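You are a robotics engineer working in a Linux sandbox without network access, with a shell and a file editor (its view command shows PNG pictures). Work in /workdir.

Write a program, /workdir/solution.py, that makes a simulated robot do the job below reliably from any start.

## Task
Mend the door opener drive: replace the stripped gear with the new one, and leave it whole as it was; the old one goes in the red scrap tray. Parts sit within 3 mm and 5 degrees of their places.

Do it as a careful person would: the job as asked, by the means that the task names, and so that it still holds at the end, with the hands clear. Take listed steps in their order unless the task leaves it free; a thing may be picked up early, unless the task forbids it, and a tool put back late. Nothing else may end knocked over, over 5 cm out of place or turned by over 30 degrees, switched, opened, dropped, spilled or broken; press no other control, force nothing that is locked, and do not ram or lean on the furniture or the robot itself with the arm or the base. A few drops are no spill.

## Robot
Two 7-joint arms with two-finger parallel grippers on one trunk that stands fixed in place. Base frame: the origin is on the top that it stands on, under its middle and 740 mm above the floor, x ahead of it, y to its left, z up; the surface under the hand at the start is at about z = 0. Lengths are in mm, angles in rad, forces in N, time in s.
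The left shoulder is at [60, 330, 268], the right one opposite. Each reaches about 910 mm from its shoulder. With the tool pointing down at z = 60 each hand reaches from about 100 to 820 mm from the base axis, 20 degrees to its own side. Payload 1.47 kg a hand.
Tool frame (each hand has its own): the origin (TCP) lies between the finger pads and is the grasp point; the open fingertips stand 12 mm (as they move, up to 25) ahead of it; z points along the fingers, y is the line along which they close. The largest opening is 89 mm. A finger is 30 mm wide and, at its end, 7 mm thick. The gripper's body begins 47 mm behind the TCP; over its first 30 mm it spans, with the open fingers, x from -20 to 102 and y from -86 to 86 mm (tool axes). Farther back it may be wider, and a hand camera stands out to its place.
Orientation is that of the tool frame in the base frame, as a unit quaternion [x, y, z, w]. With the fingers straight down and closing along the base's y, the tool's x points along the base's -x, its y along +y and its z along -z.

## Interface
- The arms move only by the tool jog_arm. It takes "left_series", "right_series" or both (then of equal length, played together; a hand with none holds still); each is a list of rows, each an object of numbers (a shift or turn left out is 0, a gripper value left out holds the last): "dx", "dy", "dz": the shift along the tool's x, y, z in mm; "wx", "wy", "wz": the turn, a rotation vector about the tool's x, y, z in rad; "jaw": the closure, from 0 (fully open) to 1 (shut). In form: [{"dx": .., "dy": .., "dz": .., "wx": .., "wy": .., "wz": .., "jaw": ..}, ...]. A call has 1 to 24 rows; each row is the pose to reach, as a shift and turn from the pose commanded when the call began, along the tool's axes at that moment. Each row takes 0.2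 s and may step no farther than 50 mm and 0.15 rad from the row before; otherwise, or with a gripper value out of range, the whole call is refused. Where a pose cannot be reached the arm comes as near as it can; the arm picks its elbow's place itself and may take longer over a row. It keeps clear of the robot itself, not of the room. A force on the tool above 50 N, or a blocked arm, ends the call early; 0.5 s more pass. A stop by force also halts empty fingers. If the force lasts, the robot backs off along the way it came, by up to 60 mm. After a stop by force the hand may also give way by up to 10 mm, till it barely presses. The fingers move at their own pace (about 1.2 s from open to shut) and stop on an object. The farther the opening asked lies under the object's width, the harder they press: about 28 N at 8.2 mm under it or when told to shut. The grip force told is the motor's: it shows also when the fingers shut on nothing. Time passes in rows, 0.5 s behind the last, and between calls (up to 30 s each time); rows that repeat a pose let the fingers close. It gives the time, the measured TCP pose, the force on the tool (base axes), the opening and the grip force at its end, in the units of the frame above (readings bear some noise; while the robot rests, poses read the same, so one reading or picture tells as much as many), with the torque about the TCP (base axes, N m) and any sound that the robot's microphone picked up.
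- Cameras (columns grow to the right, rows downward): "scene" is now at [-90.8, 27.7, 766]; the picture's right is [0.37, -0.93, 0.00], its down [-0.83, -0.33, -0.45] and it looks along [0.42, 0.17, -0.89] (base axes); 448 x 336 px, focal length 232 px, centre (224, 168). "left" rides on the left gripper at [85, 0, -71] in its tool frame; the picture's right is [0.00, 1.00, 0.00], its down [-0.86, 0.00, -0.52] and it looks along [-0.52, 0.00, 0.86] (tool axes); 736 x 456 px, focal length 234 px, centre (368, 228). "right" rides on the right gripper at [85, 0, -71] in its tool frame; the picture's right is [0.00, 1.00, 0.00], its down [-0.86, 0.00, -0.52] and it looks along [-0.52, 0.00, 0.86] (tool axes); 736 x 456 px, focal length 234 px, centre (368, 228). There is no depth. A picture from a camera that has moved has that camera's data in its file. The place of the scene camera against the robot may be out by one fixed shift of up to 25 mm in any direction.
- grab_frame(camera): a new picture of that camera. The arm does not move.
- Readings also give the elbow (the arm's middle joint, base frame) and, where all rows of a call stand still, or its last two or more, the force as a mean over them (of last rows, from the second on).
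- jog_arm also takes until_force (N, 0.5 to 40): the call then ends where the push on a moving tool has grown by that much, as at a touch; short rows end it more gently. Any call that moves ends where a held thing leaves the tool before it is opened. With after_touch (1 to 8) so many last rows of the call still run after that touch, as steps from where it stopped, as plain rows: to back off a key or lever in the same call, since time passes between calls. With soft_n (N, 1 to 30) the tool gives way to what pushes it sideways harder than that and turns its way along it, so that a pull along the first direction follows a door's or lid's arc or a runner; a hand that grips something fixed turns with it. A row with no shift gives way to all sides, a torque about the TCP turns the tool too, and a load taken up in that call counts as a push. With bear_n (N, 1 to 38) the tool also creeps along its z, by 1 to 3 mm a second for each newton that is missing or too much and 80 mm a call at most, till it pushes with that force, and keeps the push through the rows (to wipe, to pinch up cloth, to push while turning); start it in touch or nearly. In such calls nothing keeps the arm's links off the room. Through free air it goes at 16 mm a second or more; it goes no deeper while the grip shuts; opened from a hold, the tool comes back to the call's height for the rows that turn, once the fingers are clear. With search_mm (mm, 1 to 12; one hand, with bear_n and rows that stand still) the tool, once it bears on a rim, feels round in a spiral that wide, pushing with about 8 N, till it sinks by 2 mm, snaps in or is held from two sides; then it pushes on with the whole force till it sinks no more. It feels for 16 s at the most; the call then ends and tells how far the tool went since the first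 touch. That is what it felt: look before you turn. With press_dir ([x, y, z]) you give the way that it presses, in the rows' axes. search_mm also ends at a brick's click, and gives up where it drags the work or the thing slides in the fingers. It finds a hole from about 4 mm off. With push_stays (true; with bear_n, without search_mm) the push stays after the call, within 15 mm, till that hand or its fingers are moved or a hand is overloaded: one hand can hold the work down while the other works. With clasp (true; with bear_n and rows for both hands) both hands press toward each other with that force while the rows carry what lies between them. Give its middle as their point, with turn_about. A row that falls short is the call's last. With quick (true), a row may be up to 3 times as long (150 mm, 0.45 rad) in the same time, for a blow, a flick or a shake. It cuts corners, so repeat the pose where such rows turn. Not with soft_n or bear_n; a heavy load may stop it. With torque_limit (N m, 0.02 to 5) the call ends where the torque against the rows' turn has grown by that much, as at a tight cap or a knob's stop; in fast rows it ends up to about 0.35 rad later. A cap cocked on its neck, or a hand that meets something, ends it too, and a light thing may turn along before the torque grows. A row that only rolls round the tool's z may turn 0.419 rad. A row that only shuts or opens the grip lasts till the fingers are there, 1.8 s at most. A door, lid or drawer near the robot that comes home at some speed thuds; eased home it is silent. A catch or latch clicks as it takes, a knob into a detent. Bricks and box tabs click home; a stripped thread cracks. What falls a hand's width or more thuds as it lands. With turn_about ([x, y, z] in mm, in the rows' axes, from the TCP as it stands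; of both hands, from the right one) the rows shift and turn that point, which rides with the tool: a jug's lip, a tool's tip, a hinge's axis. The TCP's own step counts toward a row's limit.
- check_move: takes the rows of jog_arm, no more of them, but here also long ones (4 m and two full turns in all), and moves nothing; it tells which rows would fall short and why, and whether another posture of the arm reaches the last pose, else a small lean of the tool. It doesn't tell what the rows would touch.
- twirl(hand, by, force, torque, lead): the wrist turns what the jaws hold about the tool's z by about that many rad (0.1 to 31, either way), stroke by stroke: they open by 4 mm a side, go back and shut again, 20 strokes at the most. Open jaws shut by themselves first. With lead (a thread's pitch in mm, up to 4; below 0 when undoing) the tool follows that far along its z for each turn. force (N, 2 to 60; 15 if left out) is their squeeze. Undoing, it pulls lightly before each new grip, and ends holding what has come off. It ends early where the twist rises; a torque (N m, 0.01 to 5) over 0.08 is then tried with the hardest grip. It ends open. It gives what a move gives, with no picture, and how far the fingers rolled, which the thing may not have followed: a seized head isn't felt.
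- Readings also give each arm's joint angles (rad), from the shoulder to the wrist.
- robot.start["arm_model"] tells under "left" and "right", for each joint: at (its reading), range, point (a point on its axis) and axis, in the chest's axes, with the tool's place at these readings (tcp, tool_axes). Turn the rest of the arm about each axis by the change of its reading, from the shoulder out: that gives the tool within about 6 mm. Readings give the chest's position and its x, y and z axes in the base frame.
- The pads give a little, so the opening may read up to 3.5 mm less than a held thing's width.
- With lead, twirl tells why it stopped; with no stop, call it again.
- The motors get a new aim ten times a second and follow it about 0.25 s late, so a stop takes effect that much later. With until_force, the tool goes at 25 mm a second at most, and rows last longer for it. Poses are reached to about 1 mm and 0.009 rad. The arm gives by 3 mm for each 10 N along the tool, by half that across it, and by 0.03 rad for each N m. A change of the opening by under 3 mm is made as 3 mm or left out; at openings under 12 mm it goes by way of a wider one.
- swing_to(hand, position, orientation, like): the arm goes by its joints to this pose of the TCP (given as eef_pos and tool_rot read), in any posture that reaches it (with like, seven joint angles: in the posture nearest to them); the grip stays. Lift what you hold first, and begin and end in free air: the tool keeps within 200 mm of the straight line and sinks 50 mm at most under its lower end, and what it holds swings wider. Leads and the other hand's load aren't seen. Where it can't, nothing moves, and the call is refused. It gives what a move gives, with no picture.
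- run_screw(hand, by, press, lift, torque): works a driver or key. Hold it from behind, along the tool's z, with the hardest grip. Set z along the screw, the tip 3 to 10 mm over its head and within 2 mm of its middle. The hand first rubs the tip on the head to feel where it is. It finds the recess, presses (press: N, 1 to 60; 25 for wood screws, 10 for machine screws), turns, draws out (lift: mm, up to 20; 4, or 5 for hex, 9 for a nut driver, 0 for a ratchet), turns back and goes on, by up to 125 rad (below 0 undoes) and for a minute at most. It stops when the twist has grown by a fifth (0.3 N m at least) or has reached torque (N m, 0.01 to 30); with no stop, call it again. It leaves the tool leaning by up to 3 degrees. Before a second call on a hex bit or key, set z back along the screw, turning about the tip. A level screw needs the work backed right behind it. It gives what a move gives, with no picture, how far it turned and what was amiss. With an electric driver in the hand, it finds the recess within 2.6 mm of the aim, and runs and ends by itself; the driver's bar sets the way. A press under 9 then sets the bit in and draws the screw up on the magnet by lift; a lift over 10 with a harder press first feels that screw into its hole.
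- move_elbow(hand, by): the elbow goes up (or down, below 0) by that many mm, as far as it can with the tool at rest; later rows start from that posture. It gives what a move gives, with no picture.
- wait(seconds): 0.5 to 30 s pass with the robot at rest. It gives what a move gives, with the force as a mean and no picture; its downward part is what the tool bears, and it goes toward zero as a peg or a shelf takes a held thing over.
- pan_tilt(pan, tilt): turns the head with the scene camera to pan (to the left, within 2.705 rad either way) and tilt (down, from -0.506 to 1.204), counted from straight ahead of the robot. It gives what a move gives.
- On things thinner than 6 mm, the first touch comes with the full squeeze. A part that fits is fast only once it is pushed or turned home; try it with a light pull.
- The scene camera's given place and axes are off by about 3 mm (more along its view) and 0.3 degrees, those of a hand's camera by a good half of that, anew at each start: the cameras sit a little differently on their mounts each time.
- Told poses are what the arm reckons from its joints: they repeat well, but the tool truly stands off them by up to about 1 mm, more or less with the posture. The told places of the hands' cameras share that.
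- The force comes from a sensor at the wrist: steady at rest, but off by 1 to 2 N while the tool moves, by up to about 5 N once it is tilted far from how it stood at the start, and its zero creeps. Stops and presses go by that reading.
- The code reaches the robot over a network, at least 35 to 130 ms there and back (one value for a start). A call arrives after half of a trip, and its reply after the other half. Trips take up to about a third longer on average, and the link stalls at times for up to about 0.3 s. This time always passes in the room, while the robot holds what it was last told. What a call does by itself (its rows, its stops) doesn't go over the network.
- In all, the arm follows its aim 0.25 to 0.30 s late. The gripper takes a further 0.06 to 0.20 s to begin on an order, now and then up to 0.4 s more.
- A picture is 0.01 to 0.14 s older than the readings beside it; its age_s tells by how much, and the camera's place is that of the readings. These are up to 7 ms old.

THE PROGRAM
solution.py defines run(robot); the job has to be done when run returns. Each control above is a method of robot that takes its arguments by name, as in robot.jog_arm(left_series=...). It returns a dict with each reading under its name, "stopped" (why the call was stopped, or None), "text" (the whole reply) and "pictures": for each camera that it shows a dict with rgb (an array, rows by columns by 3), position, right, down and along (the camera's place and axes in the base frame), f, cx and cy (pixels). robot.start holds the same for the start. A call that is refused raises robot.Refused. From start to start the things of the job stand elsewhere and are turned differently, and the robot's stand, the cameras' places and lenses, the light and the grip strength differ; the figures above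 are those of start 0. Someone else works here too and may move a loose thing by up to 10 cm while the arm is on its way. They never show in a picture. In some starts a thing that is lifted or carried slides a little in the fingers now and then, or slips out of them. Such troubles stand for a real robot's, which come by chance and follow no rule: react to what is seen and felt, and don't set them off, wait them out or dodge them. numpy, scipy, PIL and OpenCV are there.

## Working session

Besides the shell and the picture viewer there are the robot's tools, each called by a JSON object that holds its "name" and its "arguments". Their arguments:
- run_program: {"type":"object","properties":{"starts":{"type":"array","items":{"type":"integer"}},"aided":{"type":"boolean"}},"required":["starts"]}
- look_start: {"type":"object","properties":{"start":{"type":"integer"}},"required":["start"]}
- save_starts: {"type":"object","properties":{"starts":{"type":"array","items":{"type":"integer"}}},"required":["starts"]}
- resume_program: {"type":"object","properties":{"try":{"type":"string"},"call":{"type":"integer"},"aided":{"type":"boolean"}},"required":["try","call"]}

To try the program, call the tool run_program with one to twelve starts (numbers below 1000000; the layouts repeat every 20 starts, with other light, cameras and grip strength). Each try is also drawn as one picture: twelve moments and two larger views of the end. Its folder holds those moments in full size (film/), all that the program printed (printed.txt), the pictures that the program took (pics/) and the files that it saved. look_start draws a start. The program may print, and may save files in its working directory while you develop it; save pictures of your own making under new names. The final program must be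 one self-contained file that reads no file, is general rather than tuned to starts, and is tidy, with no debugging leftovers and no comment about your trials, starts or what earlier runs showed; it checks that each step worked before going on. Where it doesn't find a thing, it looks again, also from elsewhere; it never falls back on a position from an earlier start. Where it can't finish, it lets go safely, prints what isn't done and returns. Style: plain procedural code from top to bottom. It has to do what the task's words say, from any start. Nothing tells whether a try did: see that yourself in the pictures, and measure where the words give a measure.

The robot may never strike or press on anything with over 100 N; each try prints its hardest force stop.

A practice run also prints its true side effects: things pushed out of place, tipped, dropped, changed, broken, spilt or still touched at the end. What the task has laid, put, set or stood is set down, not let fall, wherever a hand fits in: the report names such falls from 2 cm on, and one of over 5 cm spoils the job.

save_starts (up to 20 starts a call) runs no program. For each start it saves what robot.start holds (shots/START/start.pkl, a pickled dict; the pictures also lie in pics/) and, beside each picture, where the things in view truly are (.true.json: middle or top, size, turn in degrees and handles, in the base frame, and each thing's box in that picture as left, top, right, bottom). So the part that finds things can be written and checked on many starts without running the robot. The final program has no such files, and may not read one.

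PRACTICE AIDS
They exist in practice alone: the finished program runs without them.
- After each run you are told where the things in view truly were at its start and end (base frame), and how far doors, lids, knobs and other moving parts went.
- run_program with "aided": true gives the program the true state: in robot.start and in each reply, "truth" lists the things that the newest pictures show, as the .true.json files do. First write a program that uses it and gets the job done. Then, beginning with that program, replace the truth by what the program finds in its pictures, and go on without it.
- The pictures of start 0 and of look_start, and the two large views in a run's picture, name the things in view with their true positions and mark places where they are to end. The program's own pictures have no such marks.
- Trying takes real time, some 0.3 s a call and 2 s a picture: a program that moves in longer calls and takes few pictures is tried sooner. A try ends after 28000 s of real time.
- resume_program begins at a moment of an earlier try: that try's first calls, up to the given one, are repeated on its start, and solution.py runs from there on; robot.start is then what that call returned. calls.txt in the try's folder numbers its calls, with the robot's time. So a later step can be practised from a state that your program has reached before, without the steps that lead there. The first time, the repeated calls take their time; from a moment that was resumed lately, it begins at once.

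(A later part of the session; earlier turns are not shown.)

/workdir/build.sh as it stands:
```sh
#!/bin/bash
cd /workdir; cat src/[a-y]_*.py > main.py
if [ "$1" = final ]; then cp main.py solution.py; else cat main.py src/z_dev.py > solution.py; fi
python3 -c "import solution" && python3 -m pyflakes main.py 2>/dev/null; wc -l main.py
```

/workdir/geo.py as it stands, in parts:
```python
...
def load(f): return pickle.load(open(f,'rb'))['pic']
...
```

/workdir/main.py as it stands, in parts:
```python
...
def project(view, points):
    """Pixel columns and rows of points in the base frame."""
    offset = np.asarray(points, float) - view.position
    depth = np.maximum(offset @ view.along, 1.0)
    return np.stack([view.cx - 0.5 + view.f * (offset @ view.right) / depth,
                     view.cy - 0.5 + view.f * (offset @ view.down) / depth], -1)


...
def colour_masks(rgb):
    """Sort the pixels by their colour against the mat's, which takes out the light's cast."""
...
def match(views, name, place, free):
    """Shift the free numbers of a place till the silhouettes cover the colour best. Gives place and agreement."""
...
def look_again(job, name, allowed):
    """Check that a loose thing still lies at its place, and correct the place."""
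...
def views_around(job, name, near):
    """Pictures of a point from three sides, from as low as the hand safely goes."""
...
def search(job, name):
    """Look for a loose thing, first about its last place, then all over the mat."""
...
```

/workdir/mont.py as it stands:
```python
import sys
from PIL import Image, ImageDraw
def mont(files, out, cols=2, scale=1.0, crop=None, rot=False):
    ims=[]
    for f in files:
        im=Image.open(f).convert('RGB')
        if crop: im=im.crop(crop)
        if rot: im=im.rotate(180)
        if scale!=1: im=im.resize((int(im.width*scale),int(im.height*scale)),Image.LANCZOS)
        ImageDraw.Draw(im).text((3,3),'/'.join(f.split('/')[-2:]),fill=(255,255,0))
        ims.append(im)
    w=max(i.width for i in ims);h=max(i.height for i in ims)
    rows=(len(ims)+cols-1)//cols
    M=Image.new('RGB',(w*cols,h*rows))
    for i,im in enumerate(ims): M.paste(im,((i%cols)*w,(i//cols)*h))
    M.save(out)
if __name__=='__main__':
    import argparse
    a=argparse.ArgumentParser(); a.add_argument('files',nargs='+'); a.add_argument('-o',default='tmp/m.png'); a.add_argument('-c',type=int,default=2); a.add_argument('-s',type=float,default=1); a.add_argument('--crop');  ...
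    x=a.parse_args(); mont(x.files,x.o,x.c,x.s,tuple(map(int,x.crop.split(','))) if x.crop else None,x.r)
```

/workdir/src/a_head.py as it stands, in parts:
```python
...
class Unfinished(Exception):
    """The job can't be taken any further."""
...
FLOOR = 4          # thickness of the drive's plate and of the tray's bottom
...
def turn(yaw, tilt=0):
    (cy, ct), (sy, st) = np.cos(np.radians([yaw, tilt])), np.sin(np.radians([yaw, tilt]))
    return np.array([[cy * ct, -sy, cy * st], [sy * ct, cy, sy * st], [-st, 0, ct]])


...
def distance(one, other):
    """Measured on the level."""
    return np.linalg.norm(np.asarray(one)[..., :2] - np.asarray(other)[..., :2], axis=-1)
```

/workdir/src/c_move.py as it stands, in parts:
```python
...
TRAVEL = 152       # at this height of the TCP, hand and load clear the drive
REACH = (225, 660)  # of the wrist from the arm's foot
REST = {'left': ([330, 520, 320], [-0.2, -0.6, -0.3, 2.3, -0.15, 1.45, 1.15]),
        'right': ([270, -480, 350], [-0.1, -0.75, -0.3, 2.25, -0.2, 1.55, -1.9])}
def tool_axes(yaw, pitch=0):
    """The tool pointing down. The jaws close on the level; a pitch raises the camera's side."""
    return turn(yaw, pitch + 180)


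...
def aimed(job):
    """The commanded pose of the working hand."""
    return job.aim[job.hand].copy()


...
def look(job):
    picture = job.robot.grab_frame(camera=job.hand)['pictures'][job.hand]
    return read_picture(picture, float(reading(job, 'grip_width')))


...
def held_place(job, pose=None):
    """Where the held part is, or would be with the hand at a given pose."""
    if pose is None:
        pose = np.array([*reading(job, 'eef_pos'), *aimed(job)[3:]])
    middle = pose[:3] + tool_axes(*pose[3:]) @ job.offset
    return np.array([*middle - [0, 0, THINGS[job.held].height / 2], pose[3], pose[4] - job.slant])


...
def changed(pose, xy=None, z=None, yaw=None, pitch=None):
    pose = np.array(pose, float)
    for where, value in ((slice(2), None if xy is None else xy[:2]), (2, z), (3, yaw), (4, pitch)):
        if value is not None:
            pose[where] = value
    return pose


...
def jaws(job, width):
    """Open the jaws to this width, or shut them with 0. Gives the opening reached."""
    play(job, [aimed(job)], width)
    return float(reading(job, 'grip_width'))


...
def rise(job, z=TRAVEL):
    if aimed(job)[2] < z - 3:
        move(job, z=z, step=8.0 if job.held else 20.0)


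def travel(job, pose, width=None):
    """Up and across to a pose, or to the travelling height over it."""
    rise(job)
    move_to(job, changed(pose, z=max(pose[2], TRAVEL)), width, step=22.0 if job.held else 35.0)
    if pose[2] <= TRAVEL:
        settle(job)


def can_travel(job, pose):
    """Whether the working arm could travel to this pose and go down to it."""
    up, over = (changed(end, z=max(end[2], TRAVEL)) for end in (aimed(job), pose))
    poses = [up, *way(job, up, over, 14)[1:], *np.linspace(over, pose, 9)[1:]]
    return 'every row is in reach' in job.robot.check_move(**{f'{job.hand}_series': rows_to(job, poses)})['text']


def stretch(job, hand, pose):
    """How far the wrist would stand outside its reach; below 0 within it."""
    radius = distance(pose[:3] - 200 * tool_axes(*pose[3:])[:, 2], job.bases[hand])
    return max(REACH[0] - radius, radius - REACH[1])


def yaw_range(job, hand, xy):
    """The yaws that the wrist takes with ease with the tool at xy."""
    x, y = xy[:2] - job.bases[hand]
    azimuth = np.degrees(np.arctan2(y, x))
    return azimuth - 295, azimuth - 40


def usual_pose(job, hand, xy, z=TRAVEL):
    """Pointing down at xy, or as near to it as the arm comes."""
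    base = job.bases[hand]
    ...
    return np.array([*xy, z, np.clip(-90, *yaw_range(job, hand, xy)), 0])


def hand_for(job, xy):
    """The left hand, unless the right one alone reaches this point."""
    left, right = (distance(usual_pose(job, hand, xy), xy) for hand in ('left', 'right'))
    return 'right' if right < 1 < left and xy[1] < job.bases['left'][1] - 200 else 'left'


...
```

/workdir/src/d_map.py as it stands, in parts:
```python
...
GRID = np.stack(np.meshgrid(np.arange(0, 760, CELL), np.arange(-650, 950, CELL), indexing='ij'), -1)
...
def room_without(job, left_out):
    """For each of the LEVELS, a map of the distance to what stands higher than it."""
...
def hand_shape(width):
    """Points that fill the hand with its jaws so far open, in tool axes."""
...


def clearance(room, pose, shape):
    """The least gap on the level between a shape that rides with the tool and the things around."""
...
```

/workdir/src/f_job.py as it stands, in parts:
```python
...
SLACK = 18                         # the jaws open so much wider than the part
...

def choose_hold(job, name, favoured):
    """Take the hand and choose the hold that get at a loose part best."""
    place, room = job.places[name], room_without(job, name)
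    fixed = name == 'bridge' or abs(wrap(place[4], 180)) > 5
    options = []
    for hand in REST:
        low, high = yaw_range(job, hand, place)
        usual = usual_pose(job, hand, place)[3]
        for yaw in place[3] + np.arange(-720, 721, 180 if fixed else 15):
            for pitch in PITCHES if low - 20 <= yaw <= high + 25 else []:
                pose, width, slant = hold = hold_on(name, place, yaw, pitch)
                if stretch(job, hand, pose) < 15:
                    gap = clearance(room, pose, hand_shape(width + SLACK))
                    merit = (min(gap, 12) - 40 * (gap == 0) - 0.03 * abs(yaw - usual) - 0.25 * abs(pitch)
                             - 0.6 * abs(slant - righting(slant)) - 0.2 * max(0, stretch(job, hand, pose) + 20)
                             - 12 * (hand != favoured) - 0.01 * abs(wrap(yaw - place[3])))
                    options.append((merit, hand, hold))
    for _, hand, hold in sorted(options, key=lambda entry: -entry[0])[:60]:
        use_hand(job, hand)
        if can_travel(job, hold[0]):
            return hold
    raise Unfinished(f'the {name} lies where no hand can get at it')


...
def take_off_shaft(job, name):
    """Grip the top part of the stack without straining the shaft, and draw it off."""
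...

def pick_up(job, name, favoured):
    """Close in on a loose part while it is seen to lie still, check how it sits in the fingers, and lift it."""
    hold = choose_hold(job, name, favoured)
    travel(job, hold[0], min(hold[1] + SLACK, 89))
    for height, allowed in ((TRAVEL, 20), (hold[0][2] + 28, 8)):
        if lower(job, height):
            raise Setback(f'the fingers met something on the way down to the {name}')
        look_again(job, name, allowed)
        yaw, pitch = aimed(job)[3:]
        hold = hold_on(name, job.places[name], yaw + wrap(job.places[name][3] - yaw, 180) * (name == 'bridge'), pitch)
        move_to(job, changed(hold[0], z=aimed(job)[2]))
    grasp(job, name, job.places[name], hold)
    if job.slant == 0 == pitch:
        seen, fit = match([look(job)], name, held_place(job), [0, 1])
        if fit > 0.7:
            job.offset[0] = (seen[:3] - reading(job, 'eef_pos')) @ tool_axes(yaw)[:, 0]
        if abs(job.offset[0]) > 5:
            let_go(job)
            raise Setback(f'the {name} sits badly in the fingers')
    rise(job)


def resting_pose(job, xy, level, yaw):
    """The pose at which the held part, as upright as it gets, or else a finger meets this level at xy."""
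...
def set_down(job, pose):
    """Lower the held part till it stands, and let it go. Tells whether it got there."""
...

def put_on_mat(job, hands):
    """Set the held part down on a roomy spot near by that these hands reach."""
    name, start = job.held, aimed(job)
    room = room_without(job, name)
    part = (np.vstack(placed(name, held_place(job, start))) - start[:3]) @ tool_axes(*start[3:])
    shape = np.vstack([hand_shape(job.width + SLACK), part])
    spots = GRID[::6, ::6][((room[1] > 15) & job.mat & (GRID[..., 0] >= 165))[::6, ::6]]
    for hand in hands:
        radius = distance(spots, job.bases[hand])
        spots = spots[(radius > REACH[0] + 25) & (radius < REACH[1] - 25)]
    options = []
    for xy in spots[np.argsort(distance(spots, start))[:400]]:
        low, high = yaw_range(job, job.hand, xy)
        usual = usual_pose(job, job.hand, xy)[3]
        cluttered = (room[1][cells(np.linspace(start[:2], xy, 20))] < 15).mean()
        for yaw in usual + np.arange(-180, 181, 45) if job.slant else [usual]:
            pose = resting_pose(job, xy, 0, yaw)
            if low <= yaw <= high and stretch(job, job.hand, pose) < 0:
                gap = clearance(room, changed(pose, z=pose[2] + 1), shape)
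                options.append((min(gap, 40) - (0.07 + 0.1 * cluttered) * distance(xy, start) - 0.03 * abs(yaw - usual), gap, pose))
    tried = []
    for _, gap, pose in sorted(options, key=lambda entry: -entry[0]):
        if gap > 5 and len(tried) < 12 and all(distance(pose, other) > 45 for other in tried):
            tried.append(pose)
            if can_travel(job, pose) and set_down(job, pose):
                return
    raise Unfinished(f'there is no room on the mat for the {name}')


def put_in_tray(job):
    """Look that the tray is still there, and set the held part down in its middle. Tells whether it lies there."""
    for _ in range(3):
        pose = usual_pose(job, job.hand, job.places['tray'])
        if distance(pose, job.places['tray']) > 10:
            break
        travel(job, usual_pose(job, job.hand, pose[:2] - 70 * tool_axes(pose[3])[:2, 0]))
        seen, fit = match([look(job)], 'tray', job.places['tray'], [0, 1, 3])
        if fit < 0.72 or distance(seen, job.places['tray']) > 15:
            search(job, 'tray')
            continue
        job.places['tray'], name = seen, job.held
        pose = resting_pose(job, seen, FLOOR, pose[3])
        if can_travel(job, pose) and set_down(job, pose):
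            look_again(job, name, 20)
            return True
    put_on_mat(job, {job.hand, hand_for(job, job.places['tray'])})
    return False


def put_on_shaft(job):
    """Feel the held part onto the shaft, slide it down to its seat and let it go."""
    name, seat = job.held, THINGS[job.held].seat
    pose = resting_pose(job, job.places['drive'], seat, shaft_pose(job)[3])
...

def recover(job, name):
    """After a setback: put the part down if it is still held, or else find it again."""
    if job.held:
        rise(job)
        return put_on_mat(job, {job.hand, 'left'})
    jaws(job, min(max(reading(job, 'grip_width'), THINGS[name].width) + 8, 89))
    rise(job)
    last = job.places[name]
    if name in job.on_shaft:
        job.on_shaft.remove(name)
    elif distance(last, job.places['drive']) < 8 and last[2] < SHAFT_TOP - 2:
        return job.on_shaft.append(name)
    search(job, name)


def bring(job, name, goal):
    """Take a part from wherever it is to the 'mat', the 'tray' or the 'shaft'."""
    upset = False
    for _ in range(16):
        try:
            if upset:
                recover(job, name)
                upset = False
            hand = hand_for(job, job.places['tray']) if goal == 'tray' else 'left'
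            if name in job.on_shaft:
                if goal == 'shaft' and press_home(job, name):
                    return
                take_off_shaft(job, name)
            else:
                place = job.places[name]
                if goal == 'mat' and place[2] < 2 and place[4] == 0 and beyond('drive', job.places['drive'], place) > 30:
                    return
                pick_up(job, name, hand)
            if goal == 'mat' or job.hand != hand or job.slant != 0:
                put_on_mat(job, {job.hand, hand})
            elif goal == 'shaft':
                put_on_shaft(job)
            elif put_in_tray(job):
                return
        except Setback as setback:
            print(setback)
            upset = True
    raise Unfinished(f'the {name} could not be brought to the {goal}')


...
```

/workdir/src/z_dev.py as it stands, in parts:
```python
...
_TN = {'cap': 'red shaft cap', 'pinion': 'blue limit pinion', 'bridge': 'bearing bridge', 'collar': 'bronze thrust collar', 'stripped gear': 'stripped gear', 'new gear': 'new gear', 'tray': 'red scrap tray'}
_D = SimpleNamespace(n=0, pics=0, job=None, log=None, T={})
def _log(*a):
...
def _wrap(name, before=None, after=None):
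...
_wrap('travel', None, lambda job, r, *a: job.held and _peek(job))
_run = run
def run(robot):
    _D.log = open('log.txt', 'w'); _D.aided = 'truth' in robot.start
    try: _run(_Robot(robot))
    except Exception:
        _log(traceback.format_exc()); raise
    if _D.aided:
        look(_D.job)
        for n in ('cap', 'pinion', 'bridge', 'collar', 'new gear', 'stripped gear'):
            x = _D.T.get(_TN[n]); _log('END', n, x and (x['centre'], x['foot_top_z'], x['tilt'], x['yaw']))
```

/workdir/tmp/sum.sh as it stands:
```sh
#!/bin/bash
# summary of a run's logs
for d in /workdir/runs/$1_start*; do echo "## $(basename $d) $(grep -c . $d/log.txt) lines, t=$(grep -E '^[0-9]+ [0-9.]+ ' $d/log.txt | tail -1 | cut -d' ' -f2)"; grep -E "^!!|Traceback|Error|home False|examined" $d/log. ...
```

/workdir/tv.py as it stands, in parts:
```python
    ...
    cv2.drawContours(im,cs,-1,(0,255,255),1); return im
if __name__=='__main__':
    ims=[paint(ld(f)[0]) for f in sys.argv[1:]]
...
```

```bash
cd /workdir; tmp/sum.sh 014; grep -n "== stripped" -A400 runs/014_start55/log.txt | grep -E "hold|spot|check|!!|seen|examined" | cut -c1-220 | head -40
```

```text
## 014_start44 316 lines, t=415.7
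## 014_start45 326 lines, t=451.7
## 014_start51 344 lines, t=483.5
!! Setback the new gear is no longer where it was
   examined [223.5 236.8   4.   90.4   0. ]
## 014_start55 497 lines, t=623.9
!! Setback the bridge slipped out of the fingers
   examined [215.1 -92.9   0.   70.    0. ]
!! Setback the stripped gear slipped out of the fingers
   examined [315.2 221.1   4.   90.2   0. ]
!! Setback the stripped gear is no longer where it was
   examined [326.2 294.5   4.  177.    0. ]
!! Setback the stripped gear slipped out of the fingers
!! Unfinished the stripped gear could not be brought to the tray
## 014_start58 294 lines, t=395.4
## 014_start59 336 lines, t=468.1
109-   spot [315.  219.3  42.4 -90.    0. ] slant 0.0
119-   hold left (array([315.1, 219.8,  42. , -90. ,   0. ]), 26, np.float64(0.0))
122-   seen stripped gear [315.3 219.2   0.  -90.    0. ]
126-   seen stripped gear [314.9 219.5   0.  -90.    0. ]
134-   spot [315.  218.8  42.4 -90.    0. ] slant 0.0
143-   hold left (array([315.7, 219.5,  42. , -90. ,   0. ]), 26, np.float64(0.0))
146-   seen stripped gear [315.8 218.3   0.  -90.    0. ]
150-   seen stripped gear [315.5 218.9   0.  -90.    0. ]
158-   spot [315.  219.1  41.9 -90.    0. ] slant 0.0
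167-   hold left (array([315.6, 219.6,  42. , -90. ,   0. ]), 26, np.float64(0.0))
170-   seen stripped gear [315.3 218.9   0.  -90.    0. ]
174-   seen stripped gear [315.5 219.1   0.  -90.    0. ]
182-   spot [315.  218.6  42.4 -90.    0. ] slant 0.0
186-!! Setback the stripped gear slipped out of the fingers
204-   examined [315.2 221.1   4.   90.2   0. ]
205-   hold left (array([315.2, 221.1,  46. , -89.8,   0. ]), 26, np.float64(0.0))
210-   seen stripped gear [315.6 220.1   4.   90.2   0. ]
214-!! Setback the stripped gear is no longer where it was
232-   examined [326.2 294.5   4.  177.    0. ]
233-   hold left (array([326.2, 294.5,  46. , -93. ,   0. ]), 26, np.float64(0.0))
237-   seen stripped gear [326.5 293.6   4.  177.    0. ]
241-   seen stripped gear [326.6 294.8   4.  177.    0. ]
249-   spot [330.  294.2  41.6 -90.    0. ] slant 0.0
258-   hold left (array([330.2, 294.7,  42. , -90. ,   0. ]), 26, np.float64(0.0))
261-   seen stripped gear [329.9 291.6   0.  -90.    0. ]
265-   seen stripped gear [330.1 291.9   0.  -90.    0. ]
273-   spot [330.  294.3  41.8 -90.    0. ] slant 0.0
282-   hold left (array([330.2, 295.3,  42. , -90. ,   0. ]), 26, np.float64(0.0))
285-   seen stripped gear [330.1 294.4   0.  -90.    0. ]
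289-   seen stripped gear [330.2 294.6   0.  -90.    0. ]
297-   spot [330.  294.5  42.  -90.    0. ] slant 0.0
306-   hold left (array([330.4, 295.4,  42. , -90. ,   0. ]), 26, np.float64(0.0))
309-   seen stripped gear [330.  294.1   0.  -90.    0. ]
313-   seen stripped gear [330.3 294.8   0.  -90.    0. ]
321-   spot [330.  294.3  42.3 -90.    0. ] slant 0.0
330-   hold left (array([330.4, 295.3,  42. , -90. ,   0. ]), 26, np.float64(0.0))
333-   seen stripped gear [330.4 294.3   0.  -90.    0. ]
337-   seen stripped gear [330.2 294.7   0.  -90.    0. ]
345-   spot [330.  294.8  41.8 -90.    0. ] slant 0.0
354-   hold left (array([330.1, 295.1,  42. , -90. ,   0. ]), 26, np.float64(0.0))
```

```bash
cd /workdir && cat > ed.py <<'EOF'
def sub(f,a,b,n=1):
    f='/workdir/src/'+f; s=open(f).read(); assert s.count(a)>=1,(f,a); open(f,'w').write(s.replace(a,b) if n==0 else s.replace(a,b,n))
def fn(f,name,new):
    """replace a top-level function"""
    import re
    f='/workdir/src/'+f; s=open(f).read()
    m=re.search(r'^def '+name+r'\(.*?(?=^\S|\Z)',s[s.index('def '+name+'('):].replace('def ','DEF ',1).replace('DEF ','def ',1),re.S|re.M)
    i=s.index('def '+name+'('); rest=s[i:]; m=re.search(r'\n\n\n(?=\S)',rest); j=i+(m.start() if m else len(rest.rstrip('\n')))
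    open(f,'w').write(s[:i]+new.strip('\n')+s[j:] if new else s[:i]+s[j:].lstrip('\n'))
EOF
python3 - <<'EOF'
from ed import *
F='f_job.py'
sub(F,'''def choose_hold(job, name, favoured):
    """Take the hand and choose the hold that get at a loose part best."""''','''def tray_poses(job, hand, pitch):
    """The poses over the tray's middle part that a hand at this pitch reaches, the easiest first."""
    tray, options = job.places['tray'], []
    for along, across in np.ndindex(3, 3):
        xy = tray[:3] + turn(tray[3]) @ [25 * along - 25, 8 * across - 8, 0]
        low, high = yaw_range(job, hand, xy)
        for yaw in np.linspace(low, high, 18):
            pose = np.array([*xy[:2], TRAVEL, yaw, pitch])
            if stretch(job, hand, pose) < 10:
                options.append((max(stretch(job, hand, pose), -25) + 0.3 * distance(xy, tray) + 0.05 * abs(yaw + 90), pose))
    return [pose for _, pose in sorted(options, key=lambda entry: entry[0])]


def serves(job, goal, hand, slant):
    """Whether a part held in this way can go straight to its goal."""
    if goal == 'tray':
        return -26 < slant < 26 and bool(tray_poses(job, hand, slant))
    return hand == 'left' and slant == 0


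def choose_hold(job, name, goal):
    """Take the hand and choose the hold that get at a loose part best."""''')
sub(F,'''    options = []
    for hand in REST:
        low, high = yaw_range(job, hand, place)''','''    options, direct = [], {}
    for hand in REST:
        low, high = yaw_range(job, hand, place)''')
sub(F,'''                    gap = clearance(room, pose, hand_shape(width + SLACK))
''','''                    if (hand, slant) not in direct:
                        direct[hand, slant] = serves(job, goal, hand, slant)
                    gap = clearance(room, pose, hand_shape(width + SLACK))
''')
sub(F,"- 12 * (hand != favoured) - 0.01","+ 12 * direct[hand, slant] + 4 * (hand == job.hand) - 0.01")
sub(F,"def pick_up(job, name, favoured):","def pick_up(job, name, goal):")
sub(F,"choose_hold(job, name, favoured)\n    travel","choose_hold(job, name, goal)\n    travel")
sub(F,'''def put_on_mat(job, hands):
    """Set the held part down on a roomy spot near by that these hands reach."""
    name, start = job.held, aimed(job)''','''def put_on_mat(job, goal):
    """Set the held part down on a roomy spot from where it can go on to its goal."""
    name, start, end = job.held, aimed(job), job.places['tray' if goal == 'tray' else 'drive']''')
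sub(F,"    for hand in hands:\n","    for hand in {job.hand, hand_for(job, end)}:\n")
sub(F,'''    for xy in spots[np.argsort(distance(spots, start))[:400]]:''','''    detours = (distance(spots, start) + distance(spots, end)) / 2
    for xy, detour in zip(spots[np.argsort(detours)], np.sort(detours)[:400]):''')
sub(F,"(0.07 + 0.1 * cluttered) * distance(xy, start)","(0.07 + 0.1 * cluttered) * detour")
fn(F,'put_in_tray','''
def put_in_tray(job):
    """Look that the tray is still there, and set the held part down in it. Tells whether it lies there."""
    name = job.held
    for _ in range(3):
        poses = (pose for pose in tray_poses(job, job.hand, job.slant)[:12] if can_travel(job, pose))
        pose = next(poses, None)
        if pose is None:
            break
        short = changed(pose, pose[:2] - 70 * tool_axes(pose[3])[:2, 0])
        travel(job, short if can_travel(job, short) else pose)
        seen, fit = match([look(job)], 'tray', job.places['tray'], [0, 1, 3])
        if fit < 0.6 or distance(seen, job.places['tray']) > 15:
            search(job, 'tray')
            continue
        pose = resting_pose(job, pose[:2] + (seen - job.places['tray'])[:2], FLOOR, pose[3])
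        job.places['tray'] = seen
        if can_travel(job, pose) and set_down(job, pose):
            look_again(job, name, 20)
            return True
    put_on_mat(job, 'tray')
    return False
''')
sub(F,"def recover(job, name):","def recover(job, name, goal):")
sub(F,"return put_on_mat(job, {job.hand, 'left'})","return put_on_mat(job, goal)")
sub(F,"recover(job, name)\n","recover(job, name, goal)\n")
sub(F,"            hand = hand_for(job, job.places['tray']) if goal == 'tray' else 'left'\n","")
sub(F,'''pick_up(job, name, hand)
            if goal == 'mat' or job.hand != hand or job.slant != 0:
                put_on_mat(job, {job.hand, hand})''','''pick_up(job, name, goal)
            if goal == 'mat' or not serves(job, goal, job.hand, job.slant):
                put_on_mat(job, goal)''')
fn('c_move.py','hand_for','''
def hand_for(job, xy):
    """The left hand, unless this point lies too far from it."""
    return 'right' if distance(xy, job.bases['left']) > REACH[1] + 25 and xy[1] < 0 else 'left'
''')
s=open('src/z_dev.py').read()
s=s.replace("_run = run\n",'''import os, re
try: _MODE = open('/workdir/mode.txt').read().split()
except Exception: _MODE = []
def _dump(tag, name, job, views):
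    x = _D.T.get(_TN[name])
    pickle.dump(dict(name=name, views=[{k: v for k, v in vars(w).items() if k not in ('masks', 'truth')} for w in views], truth=x, drive=job.places['drive'], tray=job.places['tray'], on_shaft=list(job.on_shaft), near=_D.near), open('ex_%s_%03d.pkl' % (tag, _D.n), 'wb'))
    _log('   DUMP', name, x and (x['centre'], x['foot_top_z'], x['tilt'], x['yaw']))
def _va(job, name, near): _D.near = near
_wrap('views_around', _va, lambda job, r, name, near: _dump(name.replace(' ', ''), name, job, r))
def _drop(job, rng, kind):
    d = job.places['drive']; name = job.held
    a = np.radians(rng.uniform(80, 200)); u = np.array([np.cos(a), np.sin(a)])
    if kind == 'drive': pose = changed(aimed(job), d[:2] + u * rng.uniform(3, 85), z=TRAVEL)
    else:
        room = room_without(job, name); sp = GRID[::6, ::6][((room[1] > 60) & job.mat & (GRID[..., 0] >= 200))[::6, ::6]]
        sp = sp[(distance(sp, job.bases[job.hand]) > 290) & (distance(sp, job.bases[job.hand]) < 560)]; sp = sp[np.argsort(distance(sp, d))[:120]]
        pose = changed(usual_pose(job, job.hand, sp[rng.integers(len(sp))]), pitch=0 if kind == 'flat' else rng.uniform(20, 70))
        if not can_travel(job, pose): pose[4] = -pose[4] / 2
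    travel(job, pose)
    job.places[name] = held_place(job); job.held = None
    _log('   INJECT', name, kind, pose)
    jaws(job, job.width + 12)
def _collect(job, name, goal):
    rng = _D.rng; _D.name = name; _log('==', name, goal)
    if goal == 'shaft' and name != 'new gear': return
    try:
        take_off_shaft(job, name) if name in job.on_shaft else pick_up(job, name, goal)
        _drop(job, rng, 'drive' if rng.random() < 0.6 else 'tumble')
        travel(job, usual_pose(job, job.hand, job.places[name], 300)); look(job)
        x = _D.T.get(_TN[name])
        if x is None: _log('   NOT SEEN'); return
        near = np.array([*np.array(x['centre'][:2]) + rng.normal(0, 5, 2), 0, 0, 0]); job.places[name] = near
        travel(job, usual_pose(job, job.hand, near, TRAVEL + 50)); look(job)
        views_around(job, name, near)
    except Setback as e:
        job.held = None; jaws(job, 50); rise(job)
        if name in job.on_shaft: raise Unfinished('blocked')
if 'collect' in _MODE: bring = _collect
_run = run
''')
s=s.replace("_D.aided = 'truth' in robot.start\n","_D.aided = 'truth' in robot.start\n    _D.rng = np.random.default_rng(int(robot.start['pictures']['left']['rgb'].sum()))\n")
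open('src/z_dev.py','w').write(s)
EOF
echo collect > mode.txt; ./build.sh
```

```text
948 main.py
```

{"name": "run_program", "arguments": {"starts": [0,1,2,3,6,7,8,9], "aided": true}}

```text
start 0: the program ran to its end; ended at 155 s after 113 calls; force stops 0; side effects: none; picture: runs/015_start0/film.png
truly, at the start (base frame, mm): new gear middle [361.0, 436.0, 15.0], turned 72.0 degrees; blue limit pinion middle [380.0, 250.0, 82.0], turned -90.0 degrees; bearing bridge middle [380.0, 250.0, 75.0], turned -90.0 degrees; red shaft cap middle [380.0, 250.0, 97.0], turned -90.0 degrees; stripped gear middle [380.0, 250.0, 37.0], turned -90.0 degrees; scrap tray top [261.0, -35.0, 4.0], turned -121.0 degrees; red scrap tray middle [261.0, -35.0, 13.0], turned -121.0 degrees; leaflet middle [641.0, 255.0, 133.0], turned -93.0 degrees
truly, at the end (base frame, mm): 
The drive is mended, and the stripped gear lies in the tray.

start 1: the program ran to its end; ended at 307 s after 196 calls; force stops 0; side effects: gear worn was dropped, not set down; picture: runs/015_start1/film.png
truly, at the start (base frame, mm): new gear middle [423.0, 243.0, 15.0], turned -30.0 degrees; blue limit pinion middle [380.0, 0.0, 82.0], turned -90.0 degrees; bearing bridge middle [380.0, 0.0, 75.0], turned -90.0 degrees; red shaft cap middle [380.0, 0.0, 97.0], turned -90.0 degrees; stripped gear middle [380.0, 0.0, 37.0], turned -90.0 degrees; scrap tray top [227.0, -231.0, 4.0], turned -76.0 degrees; red scrap tray middle [227.0, -231.0, 13.0], turned -76.0 degrees; leaflet middle [617.0, 37.0, 133.0], turned -88.0 degrees
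truly, at the end (base frame, mm): new gear middle [343.0, 274.0, 15.0], turned -59.0 degrees; blue limit pinion middle [413.0, 306.0, 7.0], turned -85.0 degrees; bearing bridge middle [299.0, 34.0, 12.0], turned -102.0 degrees; red shaft cap middle [74.0, 147.0, 8.0], turned -90.0 degrees; stripped gear middle [374.0, 381.0, 15.0], turned -88.0 degrees; scrap tray top [227.0, -231.0, 4.0], turned -76.0 degrees; leaflet middle [617.0, 37.0, 133.0], turned -88.0 degrees; red scrap tray middle [227.0, -231.0, 13.0], turned -76.0 degrees
The drive is mended, and the stripped gear lies in the tray.

start 2: the program ran to its end; ended at 199 s after 141 calls; force stops 0; side effects: gear worn was dropped, not set down; picture: runs/015_start2/film.png
truly, at the start (base frame, mm): new gear middle [306.0, 555.0, 15.0], turned -43.0 degrees; blue limit pinion middle [280.0, 300.0, 82.0], turned -90.0 degrees; bearing bridge middle [280.0, 300.0, 75.0], turned -90.0 degrees; red shaft cap middle [280.0, 300.0, 97.0], turned -90.0 degrees; stripped gear middle [280.0, 300.0, 37.0], turned -90.0 degrees; scrap tray top [330.0, -58.0, 4.0], turned -124.0 degrees; leaflet middle [511.0, 302.0, 133.0], turned -83.0 degrees; red scrap tray middle [330.0, -58.0, 13.0], turned -124.0 degrees; ear defenders middle [550.0, 850.0, 41.0], turned -70.0 degrees
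truly, at the end (base frame, mm): 
The drive is mended, and the stripped gear lies in the tray.

start 3: the program ran to its end; ended at 140 s after 96 calls; force stops 0; side effects: gear worn was dropped, not set down; picture: runs/015_start3/film.png
truly, at the start (base frame, mm): new gear middle [338.0, 488.0, 15.0], turned -161.0 degrees; blue limit pinion middle [380.0, 300.0, 82.0], turned -90.0 degrees; bearing bridge middle [380.0, 300.0, 75.0], turned -90.0 degrees; red shaft cap middle [380.0, 300.0, 97.0], turned -90.0 degrees; stripped gear middle [380.0, 300.0, 37.0], turned -90.0 degrees; scrap tray top [434.0, -49.0, 4.0], turned -110.0 degrees; leaflet middle [595.0, 318.0, 133.0], turned -91.0 degrees; red scrap tray middle [434.0, -49.0, 13.0], turned -110.0 degrees
truly, at the end (base frame, mm): 
The drive is mended, and the stripped gear lies in the tray.

start 6: the program ran to its end; ended at 256 s after 175 calls; force stops 0; side effects: gear worn was dropped, not set down; picture: runs/015_start6/film.png
truly, at the start (base frame, mm): new gear middle [489.0, 219.0, 15.0], turned -77.0 degrees; blue limit pinion middle [380.0, 0.0, 82.0], turned -90.0 degrees; bearing bridge middle [380.0, 0.0, 75.0], turned -90.0 degrees; red shaft cap middle [380.0, 0.0, 97.0], turned -90.0 degrees; stripped gear middle [380.0, 0.0, 37.0], turned -90.0 degrees; scrap tray top [228.0, -202.0, 4.0], turned -70.0 degrees; leaflet middle [656.0, -75.0, 133.0], turned -90.0 degrees; red scrap tray middle [228.0, -202.0, 13.0], turned -70.0 degrees
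truly, at the end (base frame, mm): new gear middle [503.0, 149.0, 15.0], turned -77.0 degrees; bronze thrust collar middle [266.0, 214.0, 6.0], turned 61.0 degrees; blue limit pinion middle [131.0, -50.0, 7.0], turned -88.0 degrees; bearing bridge middle [374.0, 435.0, 10.0], turned -55.0 degrees; red shaft cap middle [306.0, 21.0, 11.0], turned -67.0 degrees; stripped gear middle [190.0, 96.0, 15.0], turned 23.0 degrees; scrap tray top [228.0, -202.0, 4.0], turned -70.0 degrees; leaflet middle [656.0, -75.0, 133.0], turned -90.0 degrees; ear defenders middle [650.0, 550.0, 41.0], turned -70.0 degrees; red scrap tray middle [228.0, -202.0, 13.0], turned -70.0 degrees
@171 The drive is mended, and the stripped gear lies in the tray.

start 7: the program ran to its end; ended at 283 s after 190 calls; force stops 0; side effects: gear worn was dropped, not set down; picture: runs/015_start7/film.png
truly, at the start (base frame, mm): new gear middle [425.0, 261.0, 15.0], turned -15.0 degrees; blue limit pinion middle [380.0, 0.0, 82.0], turned -90.0 degrees; bearing bridge middle [380.0, 0.0, 75.0], turned -90.0 degrees; red shaft cap middle [380.0, 0.0, 97.0], turned -90.0 degrees; stripped gear middle [380.0, 0.0, 37.0], turned -90.0 degrees; scrap tray top [186.0, -196.0, 4.0], turned -107.0 degrees; leaflet middle [606.0, 67.0, 133.0], turned -89.0 degrees; red scrap tray middle [186.0, -196.0, 13.0], turned -107.0 degrees
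truly, at the end (base frame, mm): new gear middle [276.0, 91.0, 20.0], turned 168.0 degrees; blue limit pinion middle [213.0, -19.0, 7.0], turned -93.0 degrees; bearing bridge middle [219.0, 22.0, 10.0], turned -53.0 degrees; red shaft cap middle [369.0, 122.0, 8.0], turned 129.0 degrees; stripped gear middle [210.0, 84.0, 16.0], turned -113.0 degrees; scrap tray top [186.0, -196.0, 4.0], turned -107.0 degrees; leaflet middle [606.0, 67.0, 133.0], turned -89.0 degrees; red scrap tray middle [186.0, -196.0, 13.0], turned -107.0 degrees
The drive is mended, and the stripped gear lies in the tray.

start 8: the program ran to its end; ended at 313 s after 206 calls; force stops 0; side effects: gear worn was dropped, not set down; picture: runs/015_start8/film.png
truly, at the start (base frame, mm): new gear middle [446.0, 272.0, 15.0], turned -134.0 degrees; blue limit pinion middle [380.0, 100.0, 82.0], turned -90.0 degrees; bearing bridge middle [380.0, 100.0, 75.0], turned -90.0 degrees; red shaft cap middle [380.0, 100.0, 97.0], turned -90.0 degrees; stripped gear middle [380.0, 100.0, 37.0], turned -90.0 degrees; scrap tray top [335.0, -248.0, 4.0], turned -114.0 degrees; red scrap tray middle [335.0, -248.0, 13.0], turned -114.0 degrees; leaflet middle [659.0, 122.0, 133.0], turned -88.0 degrees
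truly, at the end (base frame, mm): new gear middle [110.0, 234.0, 15.0], turned -161.0 degrees; bronze thrust collar middle [260.0, -20.0, 6.0], turned 68.0 degrees; blue limit pinion middle [186.0, 123.0, 7.0], turned -90.0 degrees; bearing bridge middle [283.0, 100.0, 10.0], turned -73.0 degrees; stripped gear middle [212.0, 246.0, 15.0], turned -78.0 degrees; scrap tray top [335.0, -248.0, 4.0], turned -114.0 degrees; red scrap tray middle [335.0, -248.0, 13.0], turned -114.0 degrees
The drive is mended, and the stripped gear lies in the tray.

start 9: the program ran to its end; ended at 259 s after 176 calls; force stops 0; side effects: gear worn on the floor; gear worn was dropped, not set down; picture: runs/015_start9/film.png
truly, at the start (base frame, mm): new gear middle [303.0, 529.0, 15.0], turned -7.0 degrees; blue limit pinion middle [330.0, 300.0, 82.0], turned -90.0 degrees; bearing bridge middle [330.0, 300.0, 75.0], turned -90.0 degrees; red shaft cap middle [330.0, 300.0, 97.0], turned -90.0 degrees; stripped gear middle [330.0, 300.0, 37.0], turned -90.0 degrees; scrap tray top [177.0, -9.0, 4.0], turned -76.0 degrees; leaflet middle [595.0, 320.0, 133.0], turned -92.0 degrees; red scrap tray middle [177.0, -9.0, 13.0], turned -76.0 degrees
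truly, at the end (base frame, mm): new gear middle [201.0, 390.0, 15.0], turned 32.0 degrees; blue limit pinion middle [224.0, 530.0, 7.0], turned -49.0 degrees; bearing bridge middle [293.0, 378.0, 14.0], turned -110.0 degrees; red shaft cap middle [136.0, 327.0, 10.0], turned 139.0 degrees; scrap tray top [177.0, -9.0, 4.0], turned -76.0 degrees; leaflet middle [595.0, 320.0, 133.0], turned -92.0 degrees
The drive is mended, and the stripped gear lies in the tray.
```

```bash
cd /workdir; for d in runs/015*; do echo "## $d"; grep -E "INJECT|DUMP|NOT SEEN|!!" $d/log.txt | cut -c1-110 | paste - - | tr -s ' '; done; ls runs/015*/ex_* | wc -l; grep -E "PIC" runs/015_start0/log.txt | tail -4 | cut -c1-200
```

```text
## runs/015_start0
 INJECT cap drive [344.1 278.3 152. -89.9 0. ]	 DUMP cap ([293.0, 292.0, 8.0], [0.0, 15.0], 180, 17.0)
 INJECT pinion drive [361.8 256.2 152. -89.9 0. ]	 NOT SEEN
 INJECT bridge tumble [315. 565. 152. -90. 57.7]	 NOT SEEN
 INJECT collar drive [368.1 279.1 152. -89.9 0. ]	 NOT SEEN
 INJECT stripped gear drive [374.3 254.2 152. -89.9 0. ]	 NOT SEEN
 INJECT new gear drive [ 367.4 248.7 152. -134.9 0. ]	 NOT SEEN
## runs/015_start1
 INJECT cap drive [360. 21.4 152. -90.5 0. ]	 DUMP cap ([74.0, 147.0, 8.0], [0.0, 15.0], 0, -90.0)
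 INJECT pinion tumble [420. 355. 152. -90. 67.8]	 DUMP pinion ([413.0, 306.0, 7.0], [0.0, 14.0], 0, -85.0)
 INJECT bridge drive [353.1 29.2 152. -90.5 0. ]	 DUMP bridge ([300.0, 34.0, 12.0], [0.0, 25.0], 5, -101.0)
 INJECT collar drive [327.9 7.7 152. -90.5 0. ]	 DUMP collar ([319.0, -6.0, 10.0], [2.0, 18.0], 7, -100.0)
 INJECT stripped gear tumble [405. 370. 152. -90. 39.2]	 DUMP stripped gear ([374.0, 381.0, 15.0], [0.0, 30.0], 0, -88.0)
 INJECT new gear tumble [375. 205. 152. -90. 39.2]	 DUMP new gear ([343.0, 274.0, 15.0], [0.0, 30.0], 0, -59.0)
## runs/015_start2
 INJECT cap drive [280.3 322.9 152. -90.6 0. ]	 DUMP cap ([298.0, 319.0, 46.0], [31.0, 61.0], 90, -120.0)
 INJECT pinion drive [236.3 361.2 152. -90.6 0. ]	 DUMP pinion ([274.0, 506.0, 7.0], [0.0, 14.0], 0, -176.0)
 INJECT bridge tumble [ 210. 40. 152. -102.7 37.1]	 DUMP bridge ([148.0, 72.0, 10.0], [0.0, 20.0], 0, -57.0)
 INJECT collar drive [214.9 291.4 152. -90.6 0. ]	 NOT SEEN
 INJECT stripped gear drive [226.4 318.1 152. -90.6 0. ]	 NOT SEEN
 INJECT new gear drive [260.9 318.8 152. -0.1 0. ]	 NOT SEEN
## runs/015_start3
 INJECT cap tumble [360. 595. 152. -90. 41.]	 NOT SEEN
 INJECT pinion tumble [285. -35. 152. -98.4 26. ]	 NOT SEEN
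 INJECT bridge drive [369. 313.6 152. -90.3 0. ]	 NOT SEEN
 INJECT collar tumble [240. 100. 152. -92. 29.7]	 NOT SEEN
 INJECT stripped gear drive [365.1 345.2 152. -90.3 0. ]	 NOT SEEN
 INJECT new gear drive [347.6 311. 152. -29.8 0. ]	 NOT SEEN
## runs/015_start6
 INJECT cap drive [307.6 9.5 152. -90.6 0. ]	 DUMP cap ([306.0, 21.0, 11.0], [-4.0, 25.0], 90, -67.0)
 INJECT pinion drive [367.6 -1.2 152. -90.6 0. ]	 DUMP pinion ([131.0, -50.0, 7.0], [0.0, 14.0], 0, -88.0)
 INJECT bridge tumble [390. 325. 152. -90. 62.1]	 DUMP bridge ([374.0, 435.0, 10.0], [0.0, 20.0], 0, -55.0)
 INJECT collar drive [379.4 14. 152. -90.6 0. ]	 DUMP collar ([375.0, 32.0, 42.0], [36.0, 48.0], 0, -93.0)
 INJECT stripped gear drive [348.5 63.5 152. -90.6 0. ]	 DUMP stripped gear ([190.0, 96.0, 15.0], [0.0, 30.0], 0, 23.0)
!! Setback the new gear is no longer where it was	
## runs/015_start7
 INJECT cap drive [379.2 4.4 152. -90.1 0. ]	 DUMP cap ([369.0, 122.0, 8.0], [0.0, 15.0], 180, 129.0)
 INJECT pinion tumble [ 225. 40. 152. -100.4 62.2]	 DUMP pinion ([221.0, -16.0, 7.0], [0.0, 14.0], 0, -95.0)
 INJECT bridge drive [364.3 40.5 152. -90.1 0. ]	 DUMP bridge ([244.0, 27.0, 10.0], [0.0, 20.0], 0, -64.0)
 INJECT collar tumble [465. 370. 152. -90. 49.8]	 NOT SEEN
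 INJECT stripped gear drive [355.9 8.7 152. -90.1 0. ]	 DUMP stripped gear ([224.0, 72.0, 16.0], [-2.0, 35.0], 174, -140.0)
 INJECT new gear drive [ 356.1 24.2 152. -322.8 0. ]	 DUMP new gear ([276.0, 91.0, 20.0], [-22.0, 62.0], 144, 168.0)
## runs/015_start8
 INJECT cap tumble [360. 355. 152. -90. 43.5]	 DUMP cap ([360.0, 271.0, 11.0], [0.0, 21.0], 90, 176.0)
 INJECT pinion drive [314.9 123.5 152. -90.1 0. ]	 DUMP pinion ([186.0, 123.0, 7.0], [0.0, 14.0], 180, -90.0)
 INJECT bridge drive [373.8 99.2 152. -90.1 0. ]	 DUMP bridge ([286.0, 101.0, 10.0], [0.0, 20.0], 180, -80.0)
 INJECT collar tumble [ 240. -80. 152. -106.3 36. ]	 DUMP collar ([260.0, -20.0, 6.0], [0.0, 12.0], 180, 68.0)
 INJECT stripped gear drive [354.8 170. 152. -90.1 0. ]	 DUMP stripped gear ([212.0, 246.0, 15.0], [0.0, 30.0], 0, -78.0)
 INJECT new gear drive [368. 157.4 152. -89.7 0. ]	 DUMP new gear ([110.0, 234.0, 15.0], [0.0, 30.0], 0, -161.0)
## runs/015_start9
 INJECT cap drive [326.9 329. 152. -90.4 0. ]	 DUMP cap ([136.0, 327.0, 10.0], [-4.0, 25.0], 90, 139.0)
 INJECT pinion tumble [225. 610. 152. -90. 66.]	 DUMP pinion ([224.0, 530.0, 7.0], [0.0, 14.0], 0, -49.0)
 INJECT bridge drive [326.2 368.1 152. -90.4 0. ]	 DUMP bridge ([293.0, 378.0, 14.0], [4.0, 24.0], 0, -112.0)
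 INJECT collar tumble [315. 40. 152. -90. 57.7]	 DUMP collar ([307.0, -35.0, 6.0], [0.0, 12.0], 0, -78.0)
 INJECT stripped gear drive [314.2 307.8 152. -90.4 0. ]	 DUMP stripped gear ([565.0, 971.0, -720.0], [-759.0, -681.0], 144, 147.0)
 INJECT new gear drive [285.4 315.5 152. -89.7 0. ]	 DUMP new gear ([201.0, 390.0, 15.0], [0.0, 30.0], 180, 32.0)
32
105 PIC pick_up<_collect   
109 PIC _peek<<lambda>   
112 PIC _collect   
113 PIC    
```

```bash
cd /workdir && sed -n 18,40p runs/015_start3/log.txt | cut -c1-200; ls runs/015_start3 | tr '\n' ' '; python3 mont.py $(ls runs/015_start3/v*.png | sed -n 7,12p) -o tmp/m.png -c 3 -s 0.7
```

```text
17 21.9 travel<measure_drive l [379.  300.1 152.4] F [-0.1  0.   0. ] w 45.8  
18 PIC measure_drive   
   drive [379.2 299.8   0.  -90.3   0. ]
== cap mat
19 23.4 travel<take_off_shaft<_collect l [379.1 300.1 152.4] F [0. 0. 0.] w 39.2  
20 25.7 lower<grasp<take_off_shaft l [379.3 299.9 122.1] F [-0.2  0.3  0. ] w 39.2  
21 27.2 lower<grasp<take_off_shaft l [378.9 299.8 115. ] F [-0.2  0.3  0.2] w 39.2  
22 28.7 jaws<grasp<take_off_shaft l [379.6 299.9 116.6] F [2.6 0.2 0.5] w 20.6  
23 30.9 take_off_shaft<_collect l [378.9 299.9 131.9] F [-0.4  0.3 -0.1] w 20.6  pop
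24 32.2 rise<take_off_shaft<_collect l [378.9 299.8 152.5] F [-0.2  0.1  0.5] w 20.6  
26 35.8 travel<_drop<_collect l [360.  595.3 151.7] F [-0.3  1.6 -0.2] w 20.6  
27 PIC _peek<<lambda> true [360.0, 608.0, 137.0] [124.0, 149.0] tilt 41 yaw -89.0  INHAND [ 0.  -0.4  0.5]
   INJECT cap tumble [360. 595. 152. -90.  41.]
28 37.2 jaws<_drop<_collect l [360.  595.  151.6] F [-0.4  1.6  0.1] w 33.2  thud
29 39.5 travel<_collect l [359.6 608.1 300. ] F [-0.3  0.2  0. ] w 33.2  
30 PIC _collect   
   NOT SEEN
== pinion mat
31 42.4 travel<take_off_shaft<_collect l [378.9 299.8 151.8] F [-0.3  0.2  0.2] w 47.2  
32 45.5 lower<grasp<take_off_shaft l [379.8 300.2 107.5] F [0.  0.  0.4] w 47.2  
33 46.9 lower<grasp<take_off_shaft l [379.9 300.  101.1] F [-0.1  0.2  0.1] w 47.2  
34 48.4 jaws<grasp<take_off_shaft l [379.8 300.  101. ] F [-0.1  0.3  0.5] w 29.7  
35 50.5 rise<take_off_shaft<_collect l [379.4 300.1 151.6] F [-0.2  0.1 -0.1] w 29.7  
calls.txt film film.png log.txt map.npy pics printed.txt solution.py v006.pkl v006.png v008.pkl v008.png v010.pkl v010.png v012.pkl v012.png v014.pkl v014.png v016.pkl v016.png v018.pkl v018.png v027.pkl v027.png v030.pkl v030.png v038.pkl v038.png v041.pkl v041.png v049.pkl v049.png v052.pkl v052.png v060.pkl v060.png v063.pkl v063.png v071.pkl v071.png v074.pkl v074.png v079.pkl v079.png v082.pkl v082.png v087.pkl v087.png v092.pkl v092.png v095.pkl v095.png v096.pkl v096.png 
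```

View /workdir/tmp/m.png

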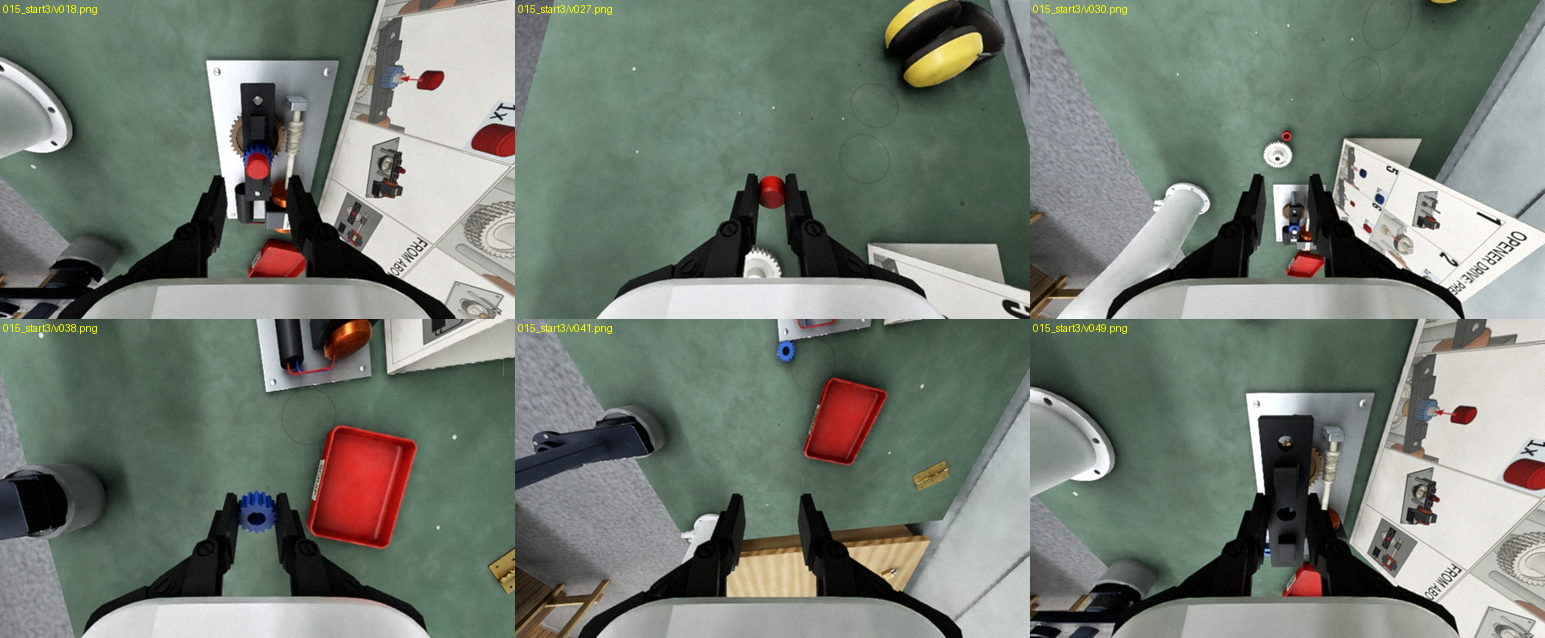

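```bash
cd /workdir && grep -B1 "slipped" runs/01[234]*/log.txt | grep -v "^--" | grep -v "!!" | cut -c1-150; cat > tmp/exm.py <<'EOF'
import sys; sys.path.insert(0,'/workdir')
from tv import *
def lde(f):
    d=pickle.load(open(f,'rb')); vs=[]
    for w in d['views']:
        v=SimpleNamespace(**w); v.masks=colour_masks(v.rgb); vs.append(v)
    d['views']=vs; return d
def crop(v,c,r,size=150,im=None):
    p=project(v,np.array(c,float)); k=v.f*r/np.linalg.norm(v.position-c)
    M=np.float32([[size/2/k,0,size/2-p[0]*size/2/k],[0,size/2/k,size/2-p[1]*size/2/k]])
    return cv2.warpAffine(v.rgb if im is None else im,M,(size,size),flags=cv2.INTER_CUBIC)
if __name__=='__main__':
    tiles=[]
    for f in sys.argv[1:]:
        d=lde(f); t=d['truth']
        if not t or t['centre'][2]<0: continue
        ims=[crop(v,t['centre'],max(30,max(t['size'])*0.8)) for v in d['views']]
        while len(ims)<3: ims.append(np.zeros((150,150,3),np.uint8))
        im=np.ascontiguousarray(np.hstack(ims)); cv2.putText(im,'%s t%d z%d'%(f.split('_start')[1].replace('/ex_',' ')[:-4],t['tilt'],t['centre'][2]),(2,12),0,0.45,(255,255,0),1); tiles.append(im)
    while len(tiles)%4: tiles.append(tiles[0]*0)
    cv2.imwrite('tmp/m.png',np.vstack([np.hstack(tiles[i:i+4]) for i in range(0,len(tiles),4)])[:,:,::-1])
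EOF
python3 tmp/exm.py runs/015*/ex_cap* runs/015*/ex_pin* runs/015*/ex_col* runs/015*/ex_br* runs/015*/ex_*gear*
```

```text
runs/013_start49/log.txt-121 207.0 rise<take_off_mat l [390.1 443.8  67.9] F [-0.1  0.1  0.1] w 0.0 stopped in row 6 (left hand): the held thing left 
runs/013_start49/log.txt-159 263.6 travel<put_on_shaft l [392.1  16.  152.6] F [ 0.3  0.  -0.1] w 0.0 stopped in row 4 (left hand): the held thing lef
runs/013_start55/log.txt-95 160.6 rise<take_off_mat l [ 225.2 -140.5  102.4] F [-0.1  0.5  0.1] w 0.0 stopped in row 8 (left hand): the held thing lef
runs/013_start58/log.txt-25 34.3 travel<set_down<put_on_mat l [315.4 300.4 152.1] F [ 0.1 -0.1  0. ] w 0.0 stopped in row 8 (left hand): the held thin
runs/014_start55/log.txt-59 87.9 lower<set_down<put_on_mat l [210.1 -95.2 128. ] F [-0.2  0.1  0.3] w 0.0 stopped in row 7 (left hand): the held thing
runs/014_start55/log.txt-169 252.3 lower<set_down<put_on_mat l [315.2 218.2 126.3] F [ 0.1 -0.2  0.7] w 0.0 stopped in row 7 (left hand): the held thi
runs/014_start55/log.txt-438 621.7 rise<pick_up l [329.8 294.2 111. ] F [-0.5 -0.3  0.1] w 0.0 stopped in row 9 (left hand): the held thing left the t
```

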